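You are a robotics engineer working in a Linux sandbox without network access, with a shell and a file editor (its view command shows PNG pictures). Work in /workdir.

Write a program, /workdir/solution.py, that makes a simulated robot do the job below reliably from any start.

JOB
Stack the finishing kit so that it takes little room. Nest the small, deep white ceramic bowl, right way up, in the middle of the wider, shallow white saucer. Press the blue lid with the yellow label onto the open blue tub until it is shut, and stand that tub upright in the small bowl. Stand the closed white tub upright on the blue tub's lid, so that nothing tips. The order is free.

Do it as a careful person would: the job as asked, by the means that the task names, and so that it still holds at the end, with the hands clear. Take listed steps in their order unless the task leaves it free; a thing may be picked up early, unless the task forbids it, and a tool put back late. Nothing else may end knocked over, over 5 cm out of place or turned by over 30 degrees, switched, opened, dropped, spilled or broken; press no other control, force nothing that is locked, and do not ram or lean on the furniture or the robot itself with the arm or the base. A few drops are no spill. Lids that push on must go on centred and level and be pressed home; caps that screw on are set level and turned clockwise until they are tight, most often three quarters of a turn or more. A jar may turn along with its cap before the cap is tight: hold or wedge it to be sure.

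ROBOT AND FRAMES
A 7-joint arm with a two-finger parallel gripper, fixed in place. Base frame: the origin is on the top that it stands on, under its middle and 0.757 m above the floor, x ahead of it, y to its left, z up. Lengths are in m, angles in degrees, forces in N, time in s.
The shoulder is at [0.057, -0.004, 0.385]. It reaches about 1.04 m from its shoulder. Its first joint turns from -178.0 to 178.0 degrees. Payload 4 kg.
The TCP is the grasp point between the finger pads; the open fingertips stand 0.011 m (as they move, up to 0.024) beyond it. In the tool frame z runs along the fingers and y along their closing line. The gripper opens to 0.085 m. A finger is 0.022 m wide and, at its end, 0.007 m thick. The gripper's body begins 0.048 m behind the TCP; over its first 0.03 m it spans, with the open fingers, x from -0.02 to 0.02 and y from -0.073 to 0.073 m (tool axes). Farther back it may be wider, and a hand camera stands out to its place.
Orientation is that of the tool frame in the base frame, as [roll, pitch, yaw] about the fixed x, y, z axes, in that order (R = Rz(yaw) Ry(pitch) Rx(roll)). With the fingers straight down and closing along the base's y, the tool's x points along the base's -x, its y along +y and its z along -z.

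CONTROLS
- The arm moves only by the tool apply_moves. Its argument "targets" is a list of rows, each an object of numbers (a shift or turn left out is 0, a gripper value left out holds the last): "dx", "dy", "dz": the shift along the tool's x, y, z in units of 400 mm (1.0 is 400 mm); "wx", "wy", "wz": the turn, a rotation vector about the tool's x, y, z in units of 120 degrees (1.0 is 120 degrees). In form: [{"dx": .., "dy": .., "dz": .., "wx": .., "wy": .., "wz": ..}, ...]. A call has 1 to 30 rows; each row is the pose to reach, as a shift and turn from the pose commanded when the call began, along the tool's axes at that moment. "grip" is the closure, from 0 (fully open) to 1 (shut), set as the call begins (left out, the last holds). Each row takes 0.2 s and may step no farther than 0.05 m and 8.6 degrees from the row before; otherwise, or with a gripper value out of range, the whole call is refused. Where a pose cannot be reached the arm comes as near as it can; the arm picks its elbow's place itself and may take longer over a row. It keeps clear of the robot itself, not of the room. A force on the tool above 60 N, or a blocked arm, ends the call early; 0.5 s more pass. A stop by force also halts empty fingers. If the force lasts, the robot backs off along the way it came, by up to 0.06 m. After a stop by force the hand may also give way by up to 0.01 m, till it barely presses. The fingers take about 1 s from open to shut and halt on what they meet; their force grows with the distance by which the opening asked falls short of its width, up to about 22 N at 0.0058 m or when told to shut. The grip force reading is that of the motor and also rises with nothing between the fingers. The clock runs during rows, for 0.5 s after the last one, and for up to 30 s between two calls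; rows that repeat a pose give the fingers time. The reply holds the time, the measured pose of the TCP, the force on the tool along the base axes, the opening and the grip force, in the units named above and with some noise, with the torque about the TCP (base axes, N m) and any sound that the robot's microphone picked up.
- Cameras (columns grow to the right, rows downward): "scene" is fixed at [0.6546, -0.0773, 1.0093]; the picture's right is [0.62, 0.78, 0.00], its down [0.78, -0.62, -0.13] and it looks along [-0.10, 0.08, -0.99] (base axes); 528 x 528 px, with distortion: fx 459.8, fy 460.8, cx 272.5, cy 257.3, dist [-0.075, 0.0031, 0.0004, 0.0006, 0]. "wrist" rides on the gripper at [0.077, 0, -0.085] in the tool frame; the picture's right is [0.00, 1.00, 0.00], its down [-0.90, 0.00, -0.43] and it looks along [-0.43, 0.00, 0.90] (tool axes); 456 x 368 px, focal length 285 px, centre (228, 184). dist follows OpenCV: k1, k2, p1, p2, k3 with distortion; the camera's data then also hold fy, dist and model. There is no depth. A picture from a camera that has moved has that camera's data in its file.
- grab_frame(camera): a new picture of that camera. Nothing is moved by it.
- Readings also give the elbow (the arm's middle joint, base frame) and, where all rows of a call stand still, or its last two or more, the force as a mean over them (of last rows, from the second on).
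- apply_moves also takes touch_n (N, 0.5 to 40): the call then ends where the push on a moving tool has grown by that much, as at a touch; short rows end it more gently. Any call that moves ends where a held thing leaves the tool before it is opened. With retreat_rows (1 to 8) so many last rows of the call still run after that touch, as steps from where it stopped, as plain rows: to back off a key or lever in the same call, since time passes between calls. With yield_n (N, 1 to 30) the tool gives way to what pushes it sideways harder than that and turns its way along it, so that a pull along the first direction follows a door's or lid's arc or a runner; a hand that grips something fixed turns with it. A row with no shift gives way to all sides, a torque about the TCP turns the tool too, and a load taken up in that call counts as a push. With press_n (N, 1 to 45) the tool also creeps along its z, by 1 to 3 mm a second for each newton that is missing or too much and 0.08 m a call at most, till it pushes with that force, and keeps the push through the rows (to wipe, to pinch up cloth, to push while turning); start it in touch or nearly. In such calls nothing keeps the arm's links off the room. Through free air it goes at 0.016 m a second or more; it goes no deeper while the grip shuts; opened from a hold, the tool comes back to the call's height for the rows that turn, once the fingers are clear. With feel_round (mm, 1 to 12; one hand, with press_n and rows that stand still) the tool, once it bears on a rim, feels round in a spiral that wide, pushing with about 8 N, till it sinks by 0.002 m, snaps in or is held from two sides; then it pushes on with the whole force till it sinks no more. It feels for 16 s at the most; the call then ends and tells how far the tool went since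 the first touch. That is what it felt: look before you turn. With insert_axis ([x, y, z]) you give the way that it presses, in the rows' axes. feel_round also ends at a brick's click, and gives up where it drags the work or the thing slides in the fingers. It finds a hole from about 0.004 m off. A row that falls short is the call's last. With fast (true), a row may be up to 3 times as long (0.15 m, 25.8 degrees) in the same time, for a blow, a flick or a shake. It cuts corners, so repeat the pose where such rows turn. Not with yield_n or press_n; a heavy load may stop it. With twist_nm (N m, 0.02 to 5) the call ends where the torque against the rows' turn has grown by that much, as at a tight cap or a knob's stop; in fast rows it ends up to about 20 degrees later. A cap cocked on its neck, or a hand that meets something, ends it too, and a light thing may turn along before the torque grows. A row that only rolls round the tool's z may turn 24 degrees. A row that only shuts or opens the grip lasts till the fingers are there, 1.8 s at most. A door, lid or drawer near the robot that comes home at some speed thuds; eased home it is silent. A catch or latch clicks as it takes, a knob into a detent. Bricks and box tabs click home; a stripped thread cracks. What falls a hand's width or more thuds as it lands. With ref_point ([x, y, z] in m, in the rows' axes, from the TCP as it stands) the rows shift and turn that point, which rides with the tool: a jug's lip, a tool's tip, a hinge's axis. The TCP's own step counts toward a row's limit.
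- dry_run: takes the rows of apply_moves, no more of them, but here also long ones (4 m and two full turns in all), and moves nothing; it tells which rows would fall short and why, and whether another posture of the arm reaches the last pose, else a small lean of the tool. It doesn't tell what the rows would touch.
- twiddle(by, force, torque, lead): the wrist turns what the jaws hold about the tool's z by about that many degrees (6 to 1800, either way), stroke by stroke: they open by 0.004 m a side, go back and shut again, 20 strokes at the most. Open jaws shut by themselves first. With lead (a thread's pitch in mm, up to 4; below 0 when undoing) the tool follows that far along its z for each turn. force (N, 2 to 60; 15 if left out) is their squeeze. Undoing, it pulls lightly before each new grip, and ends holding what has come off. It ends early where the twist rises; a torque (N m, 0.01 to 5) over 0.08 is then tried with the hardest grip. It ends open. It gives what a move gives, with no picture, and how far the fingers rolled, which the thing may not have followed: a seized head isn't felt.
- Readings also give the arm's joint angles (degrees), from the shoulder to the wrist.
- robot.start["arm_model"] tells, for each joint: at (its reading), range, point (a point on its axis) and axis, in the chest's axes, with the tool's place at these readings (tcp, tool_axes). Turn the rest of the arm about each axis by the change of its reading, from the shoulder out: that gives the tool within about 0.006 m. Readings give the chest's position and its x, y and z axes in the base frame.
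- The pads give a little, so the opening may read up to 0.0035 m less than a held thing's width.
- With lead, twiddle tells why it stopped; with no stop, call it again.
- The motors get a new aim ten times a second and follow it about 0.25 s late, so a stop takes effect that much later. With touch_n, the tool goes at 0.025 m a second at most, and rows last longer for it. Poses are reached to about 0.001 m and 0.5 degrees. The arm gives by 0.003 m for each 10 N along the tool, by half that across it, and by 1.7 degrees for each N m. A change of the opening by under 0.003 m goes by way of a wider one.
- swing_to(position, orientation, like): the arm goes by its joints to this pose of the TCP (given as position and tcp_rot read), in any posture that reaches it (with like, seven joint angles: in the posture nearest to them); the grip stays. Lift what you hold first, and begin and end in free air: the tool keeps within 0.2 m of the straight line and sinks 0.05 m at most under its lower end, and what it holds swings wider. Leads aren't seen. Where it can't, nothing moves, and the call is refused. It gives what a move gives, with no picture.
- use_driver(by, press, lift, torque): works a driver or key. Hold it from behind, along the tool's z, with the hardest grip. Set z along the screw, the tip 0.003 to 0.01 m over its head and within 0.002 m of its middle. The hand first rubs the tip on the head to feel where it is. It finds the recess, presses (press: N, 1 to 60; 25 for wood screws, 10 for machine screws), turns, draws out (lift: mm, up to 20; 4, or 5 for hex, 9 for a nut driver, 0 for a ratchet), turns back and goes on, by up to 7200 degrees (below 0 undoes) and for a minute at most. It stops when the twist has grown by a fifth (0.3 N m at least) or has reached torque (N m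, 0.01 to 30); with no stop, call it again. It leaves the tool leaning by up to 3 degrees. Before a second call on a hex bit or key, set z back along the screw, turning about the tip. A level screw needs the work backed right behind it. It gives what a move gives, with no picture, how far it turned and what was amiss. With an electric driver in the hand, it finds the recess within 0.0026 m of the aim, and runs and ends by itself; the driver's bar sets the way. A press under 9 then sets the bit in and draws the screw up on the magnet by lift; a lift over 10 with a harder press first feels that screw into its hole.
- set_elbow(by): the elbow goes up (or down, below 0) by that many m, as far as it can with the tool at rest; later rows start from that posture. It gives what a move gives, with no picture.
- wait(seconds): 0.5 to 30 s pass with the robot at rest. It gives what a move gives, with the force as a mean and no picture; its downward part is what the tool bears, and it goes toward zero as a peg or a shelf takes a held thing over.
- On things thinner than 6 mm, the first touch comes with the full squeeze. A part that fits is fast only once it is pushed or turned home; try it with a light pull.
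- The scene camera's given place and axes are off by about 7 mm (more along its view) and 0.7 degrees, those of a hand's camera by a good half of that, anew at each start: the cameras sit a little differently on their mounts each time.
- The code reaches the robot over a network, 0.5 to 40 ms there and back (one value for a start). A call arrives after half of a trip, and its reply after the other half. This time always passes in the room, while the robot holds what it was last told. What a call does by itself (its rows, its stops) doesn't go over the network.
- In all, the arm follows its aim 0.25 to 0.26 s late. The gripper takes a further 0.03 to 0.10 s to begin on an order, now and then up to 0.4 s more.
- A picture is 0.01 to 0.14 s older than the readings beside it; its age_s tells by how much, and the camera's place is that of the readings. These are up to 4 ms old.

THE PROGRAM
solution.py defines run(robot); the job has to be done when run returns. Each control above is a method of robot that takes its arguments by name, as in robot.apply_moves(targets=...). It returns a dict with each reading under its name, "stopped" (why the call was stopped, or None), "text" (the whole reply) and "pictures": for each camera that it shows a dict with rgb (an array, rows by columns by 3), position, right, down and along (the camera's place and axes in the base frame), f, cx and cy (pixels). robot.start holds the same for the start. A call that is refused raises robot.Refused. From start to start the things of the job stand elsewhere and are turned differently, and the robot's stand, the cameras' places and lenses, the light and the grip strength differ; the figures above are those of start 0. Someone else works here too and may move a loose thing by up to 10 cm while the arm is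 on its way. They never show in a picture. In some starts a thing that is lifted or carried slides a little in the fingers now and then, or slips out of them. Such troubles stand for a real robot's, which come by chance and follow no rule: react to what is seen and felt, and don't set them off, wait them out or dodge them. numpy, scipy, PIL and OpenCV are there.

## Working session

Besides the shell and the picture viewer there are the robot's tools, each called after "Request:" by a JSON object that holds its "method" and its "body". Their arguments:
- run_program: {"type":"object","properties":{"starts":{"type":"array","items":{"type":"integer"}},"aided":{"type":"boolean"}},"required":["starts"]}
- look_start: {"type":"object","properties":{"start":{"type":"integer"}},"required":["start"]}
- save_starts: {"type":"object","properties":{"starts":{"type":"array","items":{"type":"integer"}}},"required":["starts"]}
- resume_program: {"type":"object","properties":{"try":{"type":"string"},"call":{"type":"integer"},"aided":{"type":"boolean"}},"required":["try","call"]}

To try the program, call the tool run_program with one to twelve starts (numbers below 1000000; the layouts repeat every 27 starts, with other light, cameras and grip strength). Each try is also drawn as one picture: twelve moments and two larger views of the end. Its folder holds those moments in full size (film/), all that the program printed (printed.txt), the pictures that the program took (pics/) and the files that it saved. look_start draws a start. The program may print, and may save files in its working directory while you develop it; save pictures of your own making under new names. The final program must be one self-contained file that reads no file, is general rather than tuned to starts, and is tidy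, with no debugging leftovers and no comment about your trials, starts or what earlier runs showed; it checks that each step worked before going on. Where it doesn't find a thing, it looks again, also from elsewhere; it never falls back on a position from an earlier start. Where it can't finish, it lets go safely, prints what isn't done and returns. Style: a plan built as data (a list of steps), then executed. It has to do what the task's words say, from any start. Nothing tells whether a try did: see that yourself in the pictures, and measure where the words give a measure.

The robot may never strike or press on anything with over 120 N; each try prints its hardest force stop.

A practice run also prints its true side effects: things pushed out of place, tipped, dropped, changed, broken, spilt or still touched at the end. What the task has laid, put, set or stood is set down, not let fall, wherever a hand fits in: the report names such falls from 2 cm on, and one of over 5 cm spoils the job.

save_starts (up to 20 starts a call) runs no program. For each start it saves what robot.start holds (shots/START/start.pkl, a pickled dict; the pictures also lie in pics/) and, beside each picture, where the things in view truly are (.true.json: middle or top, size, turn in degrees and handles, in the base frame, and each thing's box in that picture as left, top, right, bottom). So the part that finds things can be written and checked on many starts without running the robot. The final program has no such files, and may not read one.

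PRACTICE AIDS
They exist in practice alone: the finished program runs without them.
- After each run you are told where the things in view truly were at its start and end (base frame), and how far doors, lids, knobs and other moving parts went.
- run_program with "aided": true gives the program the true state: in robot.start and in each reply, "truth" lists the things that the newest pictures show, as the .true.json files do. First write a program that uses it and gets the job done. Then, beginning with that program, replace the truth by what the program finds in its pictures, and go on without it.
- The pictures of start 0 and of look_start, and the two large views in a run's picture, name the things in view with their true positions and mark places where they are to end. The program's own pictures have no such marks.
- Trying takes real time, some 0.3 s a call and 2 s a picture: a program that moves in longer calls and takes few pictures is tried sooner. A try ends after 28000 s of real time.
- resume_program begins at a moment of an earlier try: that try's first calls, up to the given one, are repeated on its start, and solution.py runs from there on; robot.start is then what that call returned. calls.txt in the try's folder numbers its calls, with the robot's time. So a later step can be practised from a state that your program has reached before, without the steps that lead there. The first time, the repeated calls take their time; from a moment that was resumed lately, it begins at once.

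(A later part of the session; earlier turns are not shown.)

```bash
cd /workdir; ls; ls src runs; cat mk.sh; cat src/a_head.py src/b0_parts.py src/b1_hand.py
```

```text
base.py
base2.py
core.py
data.py
e1.py
e2.py
e3.py
e4.py
e5.py
e6.py
exlib.py
exlib2.py
kin.py
mk.sh
pics
runs
shots
show.py
solution.py
src
start0
t1.py
t2.py
v
vis0.py
runs:
003_start0
004_start0
005_start0
006_start4
007_start1
007_start15
007_start18
007_start22
007_start3
007_start9
008_start15
009_start15
009_start33
009_start37
009_start43
009_start44
009_start46
009_start47
009_start52

src:
a_head.py
b0_parts.py
b1_hand.py
b2_vision.py
c_arm.py
dev.py
cat src/a_head.py src/b0_parts.py src/b1_hand.py src/b2_vision.py src/b3_*.py src/c_arm.py src/d_*.py > core.py 2>/dev/null; true
"""Stacks the finishing kit: bowl in saucer, lid on blue tub, blue tub in bowl, white tub on top.

Lengths are in m, angles in degrees and forces in N, in the robot's base frame unless said otherwise.
"""
import itertools
from dataclasses import dataclass

import cv2
import numpy as np
from scipy import ndimage
from scipy.optimize import least_squares
from scipy.spatial.transform import Rotation

UP = np.array([0.0, 0.0, 1.0])


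class Setback(Exception):
    """A step went wrong in a way that a fresh attempt may put right."""


# ---------------------------------------------------------------- geometry

def turn(axis, degrees):
    return Rotation.from_euler(axis, degrees, degrees=True).as_matrix()


def unit(vector):
    return vector / np.linalg.norm(vector)


def apart(a, b):
    """Level distance between two points."""
    return float(np.hypot(a[0] - b[0], a[1] - b[1]))


class Pose:
    """A frame: its origin p and its axes as the columns of R."""

    def __init__(self, p, R=np.eye(3)):
        self.p, self.R = np.array(p, float), np.array(R, float)

    def __matmul__(self, other):
        return Pose(self.carry(other.p), self.R @ other.R)

    def carry(self, points):
        return points @ self.R.T + self.p

    def inverse(self):
        return Pose(-self.R.T @ self.p, self.R.T)

    def shifted(self, shift):
        return Pose(self.p + shift, self.R)

    def nudged(self, change):
        """This frame shifted by change[:3] and turned by the rotation vector change[3:], in its own axes."""
        return self @ Pose(change[:3], Rotation.from_rotvec(change[3:]).as_matrix())

    def twist_to(self, other):
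        return Rotation.from_matrix(self.R.T @ other.R).as_rotvec(degrees=True)

    def toward(self, other, share):
        twist = Rotation.from_rotvec(share * self.twist_to(other), degrees=True)
        return Pose(self.p + share * (other.p - self.p), self.R @ twist.as_matrix())

    @property
    def tilt(self):
        return float(np.degrees(np.arccos(np.clip(self.R[2, 2], -1, 1))))


# ---------------------------------------------------------------- the parts of the kit

# Shades are mixes of a pixel's (lightness, blue over red, green over red), as logarithms relative to the bench's wood.
WHITE, BLUE = (1.0, 0.5, 0.0), (0.0, 1.0, 0.0)


@dataclass(frozen=True)
class Edge:
    """A round edge of a part: the outline of some (radius, height) rings, and how a shade steps outward over it."""
    rings: tuple
    shade: tuple
    step: float
    wall: int = 0  # +1 or -1: an outer or inner wall of the same colour hides the edge where that wall is in view


@dataclass(frozen=True)
class Part:
    """A round part of the kit. Its own frame stands in the middle of its foot."""
    name: str
    radius: float
    height: float
    edges: tuple  # the first one is used in the search
    face: tuple  # the (blue over red, green over red) that shows within that edge


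SAUCER = Part("saucer", 0.055, 0.024, (Edge(((0.0547, 0.0225),), WHITE, -0.35),), (0.57, 0.23))
BOWL = Part("small bowl", 0.0425, 0.030, (Edge(((0.0418, 0.0285),), WHITE, -0.30),), (0.57, 0.23))
WHITE_TUB = Part("white tub", 0.024, 0.031, (Edge(((0.0238, 0.030), (0.0238, 0.022)), WHITE, -0.40),), (0.47, 0.20))
BLUE_TUB = Part("blue tub", 0.020, 0.021, (Edge(((0.0182, 0.021),), BLUE, 0.30, -1),
                                           Edge(((0.0200, 0.021),), BLUE, -0.25, +1)), (-0.24, -0.10))
LID = Part("blue lid", 0.024, 0.010, (Edge(((0.0178, 0.0095),), BLUE, 0.60),
                                      Edge(((0.0240, 0.009), (0.0240, 0.001)), BLUE, -0.45)), (0.08, 0.14))
KIT = (LID, BLUE_TUB, BOWL, SAUCER, WHITE_TUB)


# ---------------------------------------------------------------- the hand

FULL_OPENING = 0.0852
CAMERA_AT = np.array([0.077, 0.0, -0.085])


def hand_axes(heading, lean):
    """Fingers down, leaning toward the heading, with the camera on the upper side."""
    return turn("z", heading) @ turn("y", -lean) @ turn("x", 180)


def fingertip(opening):
    """How far the fingertips stand beyond the TCP; they swing on links as they close."""
    return np.sqrt(0.05715 ** 2 - (opening / 2 - 0.006) ** 2) - 0.0328


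def hand_boxes(opening):
    """The hand as boxes in the tool frame, each as its x, y and z range; the fingers come first."""
    tip, pad = fingertip(opening), opening / 2
    finger = [((-0.011, 0.011), (pad, pad + 0.007), (tip - 0.038, tip)),
              ((-0.011, 0.011), (pad, pad + 0.014), (tip - 0.040, tip - 0.007)),
              ((-0.019, 0.019), (pad, pad + 0.020), (tip - 0.056, tip - 0.038)),
              ((-0.016, 0.016), (pad, pad + 0.034), (tip - 0.075, tip - 0.046))]
    mirrored = [(x, (-y[1], -y[0]), z) for x, y, z in finger]
    body = [((-0.020, 0.020), (-0.072, 0.072), (-0.095, -0.055)),
            ((-0.056, -0.030), (-0.024, 0.024), (-0.122, -0.084)),
            ((0.060, 0.099), (-0.016, 0.016), (-0.120, -0.084)),
            ((-0.038, 0.038), (-0.038, 0.038), (-0.150, -0.104)),
            ((-0.046, 0.080), (-0.050, 0.050), (-0.175, -0.137)),
            ((-0.046, 0.046), (-0.046, 0.046), (-0.330, -0.175))]
    return finger + mirrored + body


def hand_points(opening):
    """Points along the edges of the hand's boxes."""
    points = []
    for box in hand_boxes(opening):
        for axis in range(3):
            spans = list(box)
            spans[axis] = np.linspace(*box[axis], 2 + int(np.ptp(box[axis]) / 0.012))
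            points += itertools.product(*spans)
    return np.array(points)
```

```bash
cd /workdir; cat src/b2_vision.py
```

```text
# ---------------------------------------------------------------- pictures

AROUND = np.array([[np.cos(a), np.sin(a), 0.0] for a in np.radians(np.arange(0, 360, 5))])


def colour_logs(rgb):
    red, green, blue = np.log(rgb.astype(np.float32) + 6).transpose(2, 0, 1)
    return np.dstack([(red + green + blue) / 3, blue - red, green - red])


def wood_colour(rgb):
    """The commonest colour that is warm enough to be the bench's wood, and the share of the picture that has it."""
    logs = colour_logs(rgb)[::2, ::2].reshape(-1, 3)
    warm = logs[(logs[:, 0] > 3.5) & (np.abs(logs[:, 1] + 0.75) < 0.37) & (np.abs(logs[:, 2] + 0.29) < 0.13)]
    if len(warm) == 0:
        return np.array([4.5, -0.7, -0.27]), 0.0
    return np.median(warm, axis=0), len(warm) / len(logs)


class Picture:
    """One picture with its camera, and a mask of what the hand hides in it."""

    def __init__(self, data, wood, mount=np.zeros(6)):
        self.colours = (colour_logs(data["rgb"]) - wood).astype(np.float32)
        axes = Rotation.from_matrix(np.column_stack([data["right"], data["down"], data["along"]]))
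        self.nominal = Pose(data["position"], axes.as_matrix())
        self.camera = self.nominal.nudged(mount)
        self.focal = np.array([data["f"], data.get("fy", data["f"])])
        self.middle = np.array([data["cx"], data["cy"]]) - 0.5
        self.distortion = data.get("dist", np.zeros(5))
        self.clear = np.ones(self.colours.shape[:2], np.float32)

    def project(self, points, camera=None):
        local = (camera or self.camera).inverse().carry(points)
        depth = np.maximum(local[..., 2], 0.005)
        x, y = np.clip(local[..., 0] / depth, -1.8, 1.8), np.clip(local[..., 1] / depth, -1.8, 1.8)
        k1, k2, p1, p2, k3 = self.distortion
        rr = x * x + y * y
        gain = np.maximum(1 + rr * (k1 + rr * (k2 + rr * k3)), 0.7)
        bent = [x * gain + 2 * p1 * x * y + p2 * (rr + 2 * x * x), y * gain + 2 * p2 * x * y + p1 * (rr + 2 * y * y)]
        return np.stack(bent, axis=-1) * self.focal + self.middle

    def hide(self, points):
        """Masks the convex body that these points span."""
        hull = cv2.convexHull(np.round(self.project(points)).astype(np.int32))
        cv2.fillConvexPoly(self.clear, hull, 0)

    def hide_fingers(self, tool, opening):
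        for box in hand_boxes(opening)[:8]:
            self.hide(tool.carry(np.array(list(itertools.product(*box)))))

    def sample(self, pixels):
        """The colours at a grid of pixels, and which of them are in clear view."""
        pixels = pixels.astype(np.float32)
        colours = cv2.remap(self.colours, pixels, None, cv2.INTER_CUBIC, borderMode=cv2.BORDER_REPLICATE)
        return colours, cv2.remap(self.clear, pixels, None, cv2.INTER_LINEAR) > 0.99

    def grain(self, height):
        """The length that a pixel spans on a level plane at that height."""
        return (self.camera.p[2] - height) / max(-self.camera.R[2, 2], 0.6) / self.focal[0]

    def level_grid(self, height, cell, heading=0.0):
        """A square grid on a level plane, around the place where the camera's axis meets it."""
        axis = self.camera.R[:, 2]
        middle = self.camera.p + axis * (self.camera.p[2] - height) / max(-axis[2], 0.6)
        half = 0.55 * len(self.clear[0]) * self.grain(height)
        u, v = np.meshgrid(*[np.arange(-half, half, cell)] * 2)
        return np.dstack([u, v, 0 * u]) @ turn("z", heading).T + [middle[0], middle[1], height]


# ---------------------------------------------------------------- finding and measuring round parts

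@dataclass
class Sighting:
    """Where a part was seen, and how much of its edge bore that out."""
    pose: Pose
    support: float  # the share of the edge in view that was found
    in_view: float  # the share of the edge that was in view


def candidates(picture, part, foot_height):
    """The likeliest places of an upright part in a picture, as (score, foot), the best first."""
    edge = part.edges[0]
    radius, rise = edge.rings[0]
    cell = max(picture.grain(foot_height + rise), radius / 22)
    grid = picture.level_grid(foot_height + rise, cell)
    colours, clear = picture.sample(picture.project(grid))
    shade = cv2.GaussianBlur(colours @ np.float32(edge.shade), (0, 0), 0.6)
    slope_x, slope_y = (cv2.Sobel(shade, cv2.CV_32F, *order, scale=0.4 / edge.step) for order in ((1, 0), (0, 1)))
    seen = cv2.erode(clear.astype(np.float32), np.ones((3, 3)))
    found, in_view = np.zeros_like(shade), np.zeros_like(shade)
    for x, y, _ in AROUND[::2]:
        step = np.clip(x * slope_x + y * slope_y - 0.7 * np.abs(x * slope_y - y * slope_x), 0, 1) * seen
        shift = np.float32([[1, 0, -x * radius / cell], [0, 1, -y * radius / cell]])
        found += cv2.warpAffine(step, shift, shade.shape[::-1])
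        in_view += cv2.warpAffine(seen, shift, shade.shape[::-1])
    size = 2 * int(0.55 * radius / cell) + 1
    face = cv2.blur(colours[..., 1:] * seen[..., None], (size, size)) / (cv2.blur(seen, (size, size))[..., None] + 1e-3)
    off_colour = np.maximum(np.linalg.norm((face - part.face) / [0.2, 0.07], axis=-1) - 1, 0)
    score = found / np.maximum(in_view, 0.6 * len(AROUND[::2])) * np.exp(-off_colour)
    peaks = np.argwhere((score == ndimage.maximum_filter(score, size)) & (score > 0.1))
    ranked = sorted(peaks, key=lambda peak: -score[tuple(peak)])[:4]
    return [(float(score[tuple(peak)]), grid[tuple(peak)] - rise * UP) for peak in ranked]


def outline(edge, eye):
    """The points of an edge that show to an eye, and their outward directions, all in the part's own frame."""
    rings = np.array([radius * AROUND + rise * UP for radius, rise in edge.rings])
    shadows = (rings - eye)[..., :2] / (eye[2] - rings[..., 2:])
    points = rings[np.argmax(np.sum(shadows * AROUND[:, :2], axis=-1), axis=0), np.arange(len(AROUND))]
    shows = edge.wall * np.sum((eye - points) * AROUND, axis=-1) < 0.03 * eye[2]
    return points[shows], AROUND[shows]


def trace(picture, part, pose, reach):
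    """Looks for a part's edges within reach (pixels) of where the pose puts them.

    Gives, for each spot found, its point on the part, its pixel and the pixel direction across the edge,
    and then how many spots were in view and how many were looked for.
    """
    spots, in_view, wanted = [], 0, 0
    offsets = np.arange(-reach - 1, reach + 1.01, 0.25)
    for edge in part.edges:
        points, outward = outline(edge, pose.inverse().carry(picture.camera.p))
        if len(points) == 0:
            continue
        pixels = picture.project(pose.carry(points))
        across = (picture.project(pose.carry(points + 1e-4 * np.cross(UP, outward))) - pixels) @ [[0, 1], [-1, 0]]
        across /= np.linalg.norm(across, axis=1, keepdims=True)
        colours, clear = picture.sample(pixels[:, None] + offsets[:, None] * across[:, None])
        shade = colours @ np.float32(edge.shade) / edge.step
        steps = ndimage.gaussian_filter1d(shade[:, 8:] - shade[:, :-8], 1.5, axis=1)
        best = np.argmax(np.minimum(steps, 1.5 + 0.2 * steps) - 0.3 * (offsets[4:-4] / reach) ** 2, axis=1)
        best = np.clip(best, 1, steps.shape[1] - 2)
        before, peak, after = (steps[np.arange(len(best)), best + k] for k in (-1, 0, 1))
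        fine = np.clip(0.5 * (after - before) / np.maximum(2 * peak - before - after, 1e-6), -3, 3)
        place = pixels + (offsets[4:-4][best] + 0.25 * fine)[:, None] * across
        visible = clear[:, len(offsets) // 2 - 6:len(offsets) // 2 + 7].all(axis=1)
        spots.append(np.hstack([points, place, across])[visible & (peak > 0.3) & (np.abs(fine) < 3)])
        in_view, wanted = in_view + visible.sum(), wanted + len(points)
    return np.vstack(spots), in_view, wanted


def misses(picture, spots, pose, camera=None):
    """By how many pixels a pose misses each traced spot."""
    return np.sum((picture.project(pose.carry(spots[:, :3]), camera) - spots[:, 3:5]) * spots[:, 5:], axis=1)


def measure(pictures, part, guess, play=0.0, lean=0.0):
    """Fits a part's edges in some pictures. Play (m) and lean (degrees) tell how unsure its height and tilt are."""
    spread = np.array([0.05, 0.05, play + 1e-5, np.radians(lean) + 1e-5, np.radians(lean) + 1e-5])

    def posed(values):
        return guess.nudged(np.r_[values * spread, 0])

    def errors(values):
        pose = posed(values)
        missed = np.concatenate([misses(picture, t[0], pose) for picture, t in zip(pictures, traces)])
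        return np.r_[np.arcsinh(missed / 0.5) * 0.5, values]

    values = np.zeros(5)
    for reach in (6, 3, 2):
        traces = [trace(picture, part, posed(values), reach) for picture in pictures]
        values = least_squares(errors, values, x_scale="jac", max_nfev=30).x
    shares = [(np.sum(np.abs(misses(picture, spots, posed(values))) < 0.6 + 0.0004 / picture.grain(guess.p[2]))
               / max(in_view, 1), in_view / wanted) for picture, (spots, in_view, wanted) in zip(pictures, traces)]
    return Sighting(posed(values), *np.min(shares, axis=0))


def calibrate(pictures, part, poses):
    """Finds how the hand camera truly sits, from pictures of one upright part with its pose as seen in each.

    Gives the camera's shift and turn on its mount, the part's foot, and the worst picture's miss in pixels.
    """
    traces = [trace(picture, part, pose, 2)[0] for picture, pose in zip(pictures, poses)]
    spread = np.array([0.004] * 3 + [0.007] * 3)

    def missed(values):
        return [misses(picture, spots, Pose(values[6:]), picture.nominal.nudged(values[:6]))
                for picture, spots in zip(pictures, traces)]

    def errors(values):
        return np.r_[np.arcsinh(np.concatenate(missed(values)) / 0.5) * 0.5, values[:6] / spread]

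    values = least_squares(errors, np.r_[np.zeros(6), poses[0].p], x_scale="jac").x
    return values[:6], values[6:], max(np.median(np.abs(miss)) for miss in missed(values))
```

```bash
cd /workdir; cat src/c_arm.py src/dev.py; cat e4.py; cat data.py show.py t2.py
```

```text
# ---------------------------------------------------------------- the arm

UPPER_ARM, FOREARM, WRIST_TO_TCP = 0.4208, 0.3144, 0.3095


class Arm:
    """Moves the tool and keeps track of the pose last commanded, from which all rows count."""

    def __init__(self, robot):
        self.robot, self.state = robot, robot.start
        self.aim = self.pose
        points = np.array(robot.start["arm_model"]["point"])
        chest = Pose(robot.start["chest position"], np.transpose(robot.start["chest axes"]))
        self.shoulder = chest.carry(np.array([points[0, 0], points[0, 1], points[1, 2]]))

    @property
    def pose(self):
        return Pose(self.state["position"], turn("xyz", self.state["tcp_rot"]))

    @property
    def opening(self):
        return max(self.state["grip_width"], 0.0)

    def bearing(self, point):
        return float(np.degrees(np.arctan2(point[1] - self.shoulder[1], point[0] - self.shoulder[0])))

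    def reaches(self, pose):
        """Whether the arm gets there with its elbow up and some room to spare in the elbow and the wrist."""
        wrist = pose.p - WRIST_TO_TCP * pose.R[:, 2] - self.shoulder
        span = np.linalg.norm(wrist)
        if not 0.28 < span < 0.726:
            return False
        along = (UPPER_ARM ** 2 - FOREARM ** 2 + span ** 2) / (2 * span)
        outward = wrist / span
        elbow = along * outward + np.sqrt(UPPER_ARM ** 2 - along ** 2) * unit(UP - outward[2] * outward)
        return unit(wrist - elbow) @ pose.R[:, 2] > np.cos(np.radians(105))

    def _send(self, poses, **options):
        rows = []
        for pose in poses:
            row = np.r_[self.aim.R.T @ (pose.p - self.aim.p) / 0.4, self.aim.twist_to(pose) / 120]
            rows.append(dict(zip(("dx", "dy", "dz", "wx", "wy", "wz"), row.tolist())))
        self.state = self.robot.apply_moves(targets=rows, **options)
        self.aim = poses[-1]

    def _glide(self, goal, pace, **options):
        """One straight move that starts and ends softly; pace is its greatest step per row."""
        start = self.aim
        length = max(np.linalg.norm(goal.p - start.p) / pace, np.linalg.norm(start.twist_to(goal)) / 8)
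        count = int(np.ceil(length * np.pi / 2)) + 1
        shares = (1 - np.cos(np.pi * np.arange(1, count + 1) / count)) / 2
        poses = [start.toward(goal, share) for share in shares] + [goal] * 2
        for first in range(0, len(poses), 30):
            self._send(poses[first:first + 30], **options)
            if self.state["stopped"] or np.linalg.norm(self.pose.p - self.aim.p) > 0.015:
                self.aim = self.pose
                raise Setback(f"a move ended early ({self.state['stopped'] or 'out of reach'})")

    def move(self, goal, pace=0.04, **options):
        """Goes straight to a pose through free air."""
        self._glide(goal, pace, **options)
        if np.linalg.norm(self.pose.p - goal.p) > 0.003:
            self._send([self.aim] * 3)
        if np.linalg.norm(self.pose.p - goal.p) > 0.003:
            self.aim = self.pose
            self._glide(goal, pace, **options)

    def rise(self, height, pace=0.02):
        """Goes straight up by that height, or by as much of it as is within reach."""
        while height > 0.01 and not self.reaches(self.aim.shifted(height * UP)):
            height -= 0.01
        self.move(self.aim.shifted(height * UP), pace)

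    def swing(self, goal):
        """Goes to a pose by the joints, into the posture with the elbow up and the wrist in mid-range."""
        angles = Rotation.from_matrix(goal.R).as_euler("xyz", degrees=True)
        self.state = self.robot.swing_to(position=goal.p.tolist(), orientation=angles.tolist(),
                                         like=[self.bearing(goal.p), 30, 0, 90, 0, 50, 0])
        self.aim = self.pose

    def lower(self, depth, force, pace=0.002):
        """Goes straight down by at most that depth and tells whether it met that force on the way."""
        start = self.aim
        count = min(int(np.ceil(depth / pace)), 28)
        poses = [start.shifted(-UP * depth * (row + 1) / count) for row in range(count)]
        self._send(poses + poses[-1:] * 2, touch_n=force)
        if self.state["stopped"]:
            self.aim = start.shifted(UP * min(self.pose.p[2] - start.p[2], 0))
        return bool(self.state["stopped"])

    def heard(self, sound):
        return any(line.startswith("heard") and sound in line for line in self.state["text"].splitlines())

    def grip(self, opening):
        self._send([self.aim] * 6, grip=float(np.clip(1 - opening / FULL_OPENING, 0, 1)))


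import pickle as _pk
class Spy:
    """development wrapper: logs calls and keeps pictures with the truth"""
    def __init__(s, robot):
        s._r=robot; s.start=robot.start; s.Refused=robot.Refused; s.last=robot.start; s.log=[]; s.tag=''; s.n=0
        s.f=open('log.pkl','wb'); _pk.dump(('start',robot.start,robot.start),s.f); s.calls=open('trace.txt','w')
    def __getattr__(s, name):
        fn=getattr(s._r,name)
        def call(**k):
            x=fn(**k); s.n+=1
            if name=='grab_frame':
                _pk.dump((f'{s.n} {s.tag}',x,s.last),s.f); s.f.flush(); s.seen=x
                print(s.n,'pic',k['camera'],s.tag,file=s.calls)
            elif 'position' in x:
                s.last=x
                extra=[l[:150] for l in x['text'].split('\n') if l.split(':')[0] not in ('clock','position','tcp_rot','wrist_force','ft_torque','grip_width','finger_force','joint angles','elbow','chest position','chest axes','mean force') and 'joints allow' not in l]
                print(s.n,name[:5],'t%.1f'%x['clock'],x['position'],'F',x['wrist_force'],'w',x['grip_width'],x['finger_force'],{a:b for a,b in k.items() if a in('grip','touch_n','press_n')} or '','q',[int(q) for q in x['joint angles']],extra or '',file=s.calls)
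            s.calls.flush()
            return x
        return call
NAMES={'bowl':'dip dish','saucer':'trinket dish','tub':'flux tub','lid':'flux tub lid','wax':'wax tub lid'}
HALF={'bowl':.015,'saucer':.012,'tub':.0105,'lid':.005,'wax':.026}
def pad_grip(lean, depth, band, opening):
    R=hand_axes(0,lean); tip=fingertip(opening)
    x,z=np.meshgrid(np.linspace(-.011,.011,45),np.linspace(tip-.0375,tip,76))
    pad=np.outer(x,R[:,0])+np.outer(z,R[:,2]); top=pad[:,2].min()+depth
    bearing=pad[(pad[:,2]<top)&(pad[:,2]>top-band)]
    return Pose([-bearing[:,0].mean(),0,-top],R)
def grips(part,lean):
    if part=='bowl':
        return [Pose([0,side*.0405,.030],turn('x',-side*13.5))@pad_grip(lean,.013,.013,.005) for side in (1,-1)]
    top,depth={'lid':(.010,.0085),'shut':(.025,.009),'wax':(.031,.018)}[part]
    return [Pose([0,0,top])@pad_grip(lean,depth,.010,.048)]
def view(arm,pt,d,roll=0):
    for lean in sorted(range(0,70,5),key=lambda a:abs(a-21)):
        R=hand_axes(arm.bearing(pt),lean)@turn('z',roll)
        P=Pose(pt-R@(CAMERA_AT+d*np.array([-.375,0,.927])),R)
        if all(arm.reaches(P.shifted(s*R[:,1])) for s in (0,.04)): return P
def run(robot):
    import builtins; out=open('out.txt','w')
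    def print(*a): builtins.print(*a,file=out,flush=True)
    robot=Spy(robot); arm=Arm(robot); W={}; tilt={}
    def note(x):
        for t in x['truth']:
            for k,v in NAMES.items():
                if t['name']==v: W[k]=np.array(t['centre'])-UP*HALF[k]; tilt[k]=t['tilt']
    def pic(tag,cam='wrist'):
        robot.tag=tag; note(robot.grab_frame(camera=cam))
    def show(tag,*ks): print(tag,*[f'{k} {np.round(W[k]*1000).astype(int)} tilt {tilt[k]}' for k in ks],'w',arm.opening)
    note(robot.start)
    arm.rise(.38-arm.aim.p[2],.04)
    b=arm.bearing(np.mean(list(W.values()),0))
    arm.swing(Pose(arm.shoulder*[1,1,0]+turn('z',b)@[.5,0,.38],hand_axes(b,35)))
    pic('park','scene'); pic('park')
    for k in ('lid','tub','bowl','saucer','wax'):
        if k not in W: pic('again','scene')
        if k not in W: print('not seen',k); return
        P=view(arm,W[k],.29); arm.move(P); pic('view '+k); arm.move(P.shifted(.04*P.R[:,1])); pic('pair '+k)
        if k=='lid':
            for roll in (-90,90,0):
                arm.move(view(arm,W[k],.22,roll)); pic('cal %d'%roll)
    for part,onto,seat in (('bowl','saucer',.008),('lid','tub',.0165),('shut','bowl',.008),('wax','lid',.010)):
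      for attempt in range(3):
        k='tub' if part=='shut' else part
        try:
            def best(g,foot):
                for dh in sorted(range(-60,61,10),key=abs):
                    P=Pose(foot,turn('z',arm.bearing(foot)+dh))@g
                    if part=='lid' and foot is W['lid']:
                        v=W['tub']-foot
                        if np.linalg.norm(v)<.085 and abs(unit(v)@P.R[:,1])>.7: continue
                    if arm.reaches(P) and arm.reaches(P.shifted(UP*.06)): return arm.bearing(foot)+dh
            for lean,g in ((l,g) for l in range(0,64,4) for g in grips(part,l)):
                h0,h1=best(g,W[k]),best(g,W[onto])
                if h0 is not None and h1 is not None: break
            print('==',part,'lean',lean,h0,h1)
            wide=.022 if part=='bowl' else .057
            at=lambda:Pose(W[k],turn('z',h0))@g
            arm.move(at().shifted(UP*.11)); arm.grip(wide)
            for i in range(4):
                was=W[k]; arm.move(at().shifted(UP*.055)); pic('hover '+part)
                if i and apart(was,W[k])<.002: break
            show('hover',k)
            arm.move(at().shifted(UP*.02),.015); arm.move(at(),.005,.001); pic('open '+part); arm.grip(0); pic('closed '+part); show('closed',k)
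            base=Pose(W[k],turn('z',h0)); 
            z=max(W[onto][2]+.045,.045)
            arm.move(at().shifted(UP*(z-W[k][2])),.012); pic('lift '+part); show('lift',k)
            if arm.opening<.002: raise Setback('lost')
            held=arm.pose.inverse()@Pose(W[k],turn('z',h0))
            def over(dz,back=0): return Pose(W[onto]+UP*dz-turn('z',h1)@[back,0,0],turn('z',h1))@held.inverse()
            for i in range(4):
                was=W[onto]; arm.move(over(.045,.052),.03); pic('peek '+part); show('peek',k,onto)
                if i and apart(was,W[onto])<.002: break
            if arm.opening<.002: raise Setback('lost')
            held=arm.pose.inverse()@Pose(W[k],turn('z',h1))
            arm.move(over(.04),.015,.001); pic('above '+part); show('above',k,onto)
            if arm.opening<.002: raise Setback('lost')
            held=arm.pose.inverse()@Pose(W[k],turn('z',h1))
            arm.move(over(seat+.012),.008,.0007)
            t=arm.lower(.018,2.0); pic('down '+part); show('down %s'%t,k,onto)
            if part=='lid':
                z0=arm.pose.p[2]; print('press',arm.lower(.028,18,.001),arm.heard('snap'),arm.pose.p[2]-z0,arm.state['wrist_force']); pic('pressed'); show('pressed',k,onto)
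            arm.grip(.016 if part=='bowl' else .054); pic('free '+part); show('free',k,onto)
            arm.rise(.07,.012); pic('left '+part); show('left',k,onto)
            arm.grip(.085); arm.move(view(arm,W[onto],.24)); pic('check '+part); show('check',k,onto)
            break
        except Setback as e:
            print('SETBACK',e)
            if arm.opening>.002 and 'left' not in str(e) and 'lost' not in str(e): return
            pic('lost '+part); show('lost',k); arm.rise(.06); arm.grip(.085); arm.move(view(arm,W[k],.24)); pic('lost2 '+part); show('lost2',k)
            if tilt[k]>20: return
import pickle,json,glob,numpy as np
from show import load
NAMES={'bowl':'dip dish','saucer':'trinket dish','tub':'flux tub','lid':'flux tub lid','wax':'wax tub lid'}
HALF={'bowl':.015,'saucer':.012,'tub':.0105,'lid':.005,'wax':.026}
def feet(things):
    return {k:np.array(t['centre'])-[0,0,HALF[k]] for t in things for k,v in NAMES.items() if t['name']==v}
def layouts():
    L={}
    for s in range(40):
        for c in ('scene','wrist'): L.setdefault(s%27,{}).update(feet(json.load(open(f'shots/{s}/pics/000_{c}.true.json'))['things']))
    for l,T in L.items():
        if 'wax' not in T:
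            T['wax']={15:np.array([.551,-.58,-.003]),18:np.array([.304,.304,0])}.get(l,np.array([.8,.08,-.003]) if T['lid'][2]<-.002 else T['lid']-[.29,.17,0])
    return L
def scenes():
    L=layouts()
    for d in sorted(glob.glob('shots/*'),key=lambda x:int(x[6:])):
        s=int(d[6:]); yield s,pickle.load(open(d+'/start.pkl','rb')),L[s%27]
def wrists(pattern,prefix):
    for run in sorted(glob.glob('runs/'+pattern)):
        for n,x,last in load(run)[1:]:
            tag=n.split(' ',1)[1]
            if 'wrist' in x['pictures'] and tag.startswith(prefix): yield run[5:],n,x['pictures']['wrist'],feet(x.get('truth',[])),last
import pickle,sys,numpy as np,cv2
from PIL import Image
def sheet(ims,cols,out,scale=1):
    ims=[cv2.resize(i,None,fx=scale,fy=scale,interpolation=cv2.INTER_AREA if scale<1 else cv2.INTER_CUBIC) for i in ims]
    h=max(i.shape[0] for i in ims);w=max(i.shape[1] for i in ims)
    S=np.zeros((h*((len(ims)+cols-1)//cols),w*cols,3),np.uint8)
    for k,i in enumerate(ims): S[h*(k//cols):h*(k//cols)+i.shape[0],w*(k%cols):w*(k%cols)+i.shape[1]]=i
    Image.fromarray(S).save(out)
def load(run):
    L=[]
    with open(run+'/log.pkl','rb') as f:
        while True:
            try: L.append(pickle.load(f))
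            except EOFError: return L
if __name__=='__main__':
    L=load(sys.argv[1]); names=sys.argv[2:]; ims=[]; seen=set()
    for n,x,last in L[1:]:
        tag=n.split(' ',1)[1]
        if (tag in names and tag not in seen) or n.split(' ')[0] in names:
            seen.add(tag)
            i=list(x['pictures'].values())[0]['rgb'].copy(); cv2.putText(i,n,(5,15),0,.5,(255,0,0),1); ims.append(i)
    sheet(ims,min(3,len(ims)),'v/a.png')
from core import *; from data import *; import time
K={'bowl':BOWL,'saucer':SAUCER,'tub':BLUE_TUB,'lid':LID,'wax':WHITE_TUB}
R={k:[] for k in K}; t=time.time()
for s,d,T in scenes():
    c=d['pictures']['scene']; w,sh=wood_colour(c['rgb']); p=Picture(c,w)
    if sh<.15: print('wood',s,w,sh)
    for k,part in K.items():
        C=candidates(p,part,0); ok=[i for i,(sc,f) in enumerate(C) if apart(f,T[k])<.04]
        bad=[sc for sc,f in C if apart(f,T[k])>=.04]
        R[k].append((C[ok[0]][0] if ok else 0,max(bad+[0]),apart(C[ok[0]][1],T[k]) if ok else 0))
        if not ok or ok[0]: print(s,k,ok,[(round(a,2),f[:2].round(2).tolist()) for a,f in C])
for k,v in R.items(): v=np.array(v); print(k,'true',np.percentile(v[:,0],[0,10,50]).round(2),'false',np.percentile(v[:,1],[50,90,100]).round(2),'err',v[:,2].max().round(3))
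print(time.time()-t)
```

```bash
cd /workdir; python3 show.py runs/007_start1 "view lid" "view bowl" "hover bowl" "open bowl" "peek bowl" "above bowl" ; cp v/a.png v/a1.png; python3 show.py runs/007_start1 "hover lid" "open lid" "peek lid" "above lid" "peek shut" "peek wax"; nproc; grep pic runs/007_start1/trace.txt | awk '{printf "%s %s %s; ", $1,$4,$5}'
```

```text
2
3 park ; 4 park ; 6 view lid; 8 pair lid; 10 cal -90; 13 cal 90; 15 cal 0; 17 view tub; 19 pair tub; 21 view bowl; 23 pair bowl; 27 view saucer; 30 pair saucer; 32 view wax; 36 pair wax; 44 hover bowl; 46 hover bowl; 49 open bowl; 51 closed bowl; 53 lift bowl; 55 peek bowl; 57 peek bowl; 65 above bowl; 72 down bowl; 74 free bowl; 76 left bowl; 79 check bowl; 85 hover lid; 87 hover lid; 96 open lid; 98 closed lid; 100 lift lid; 102 peek lid; 104 peek lid; 106 above lid; 111 down lid; 113 pressed ; 115 free lid; 117 left lid; 120 check lid; 128 hover shut; 130 hover shut; 137 open shut; 139 closed shut; 141 lift shut; 145 peek shut; 147 peek shut; 153 above shut; 162 down shut; 164 free shut; 166 left shut; 169 check shut; 173 hover wax; 175 hover wax; 178 open wax; 180 closed wax; 182 lift wax; 186 peek wax; 188 peek wax; 192 above wax; 201 down wax; 203 free wax; 205 left wax; 208 check wax; 
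```

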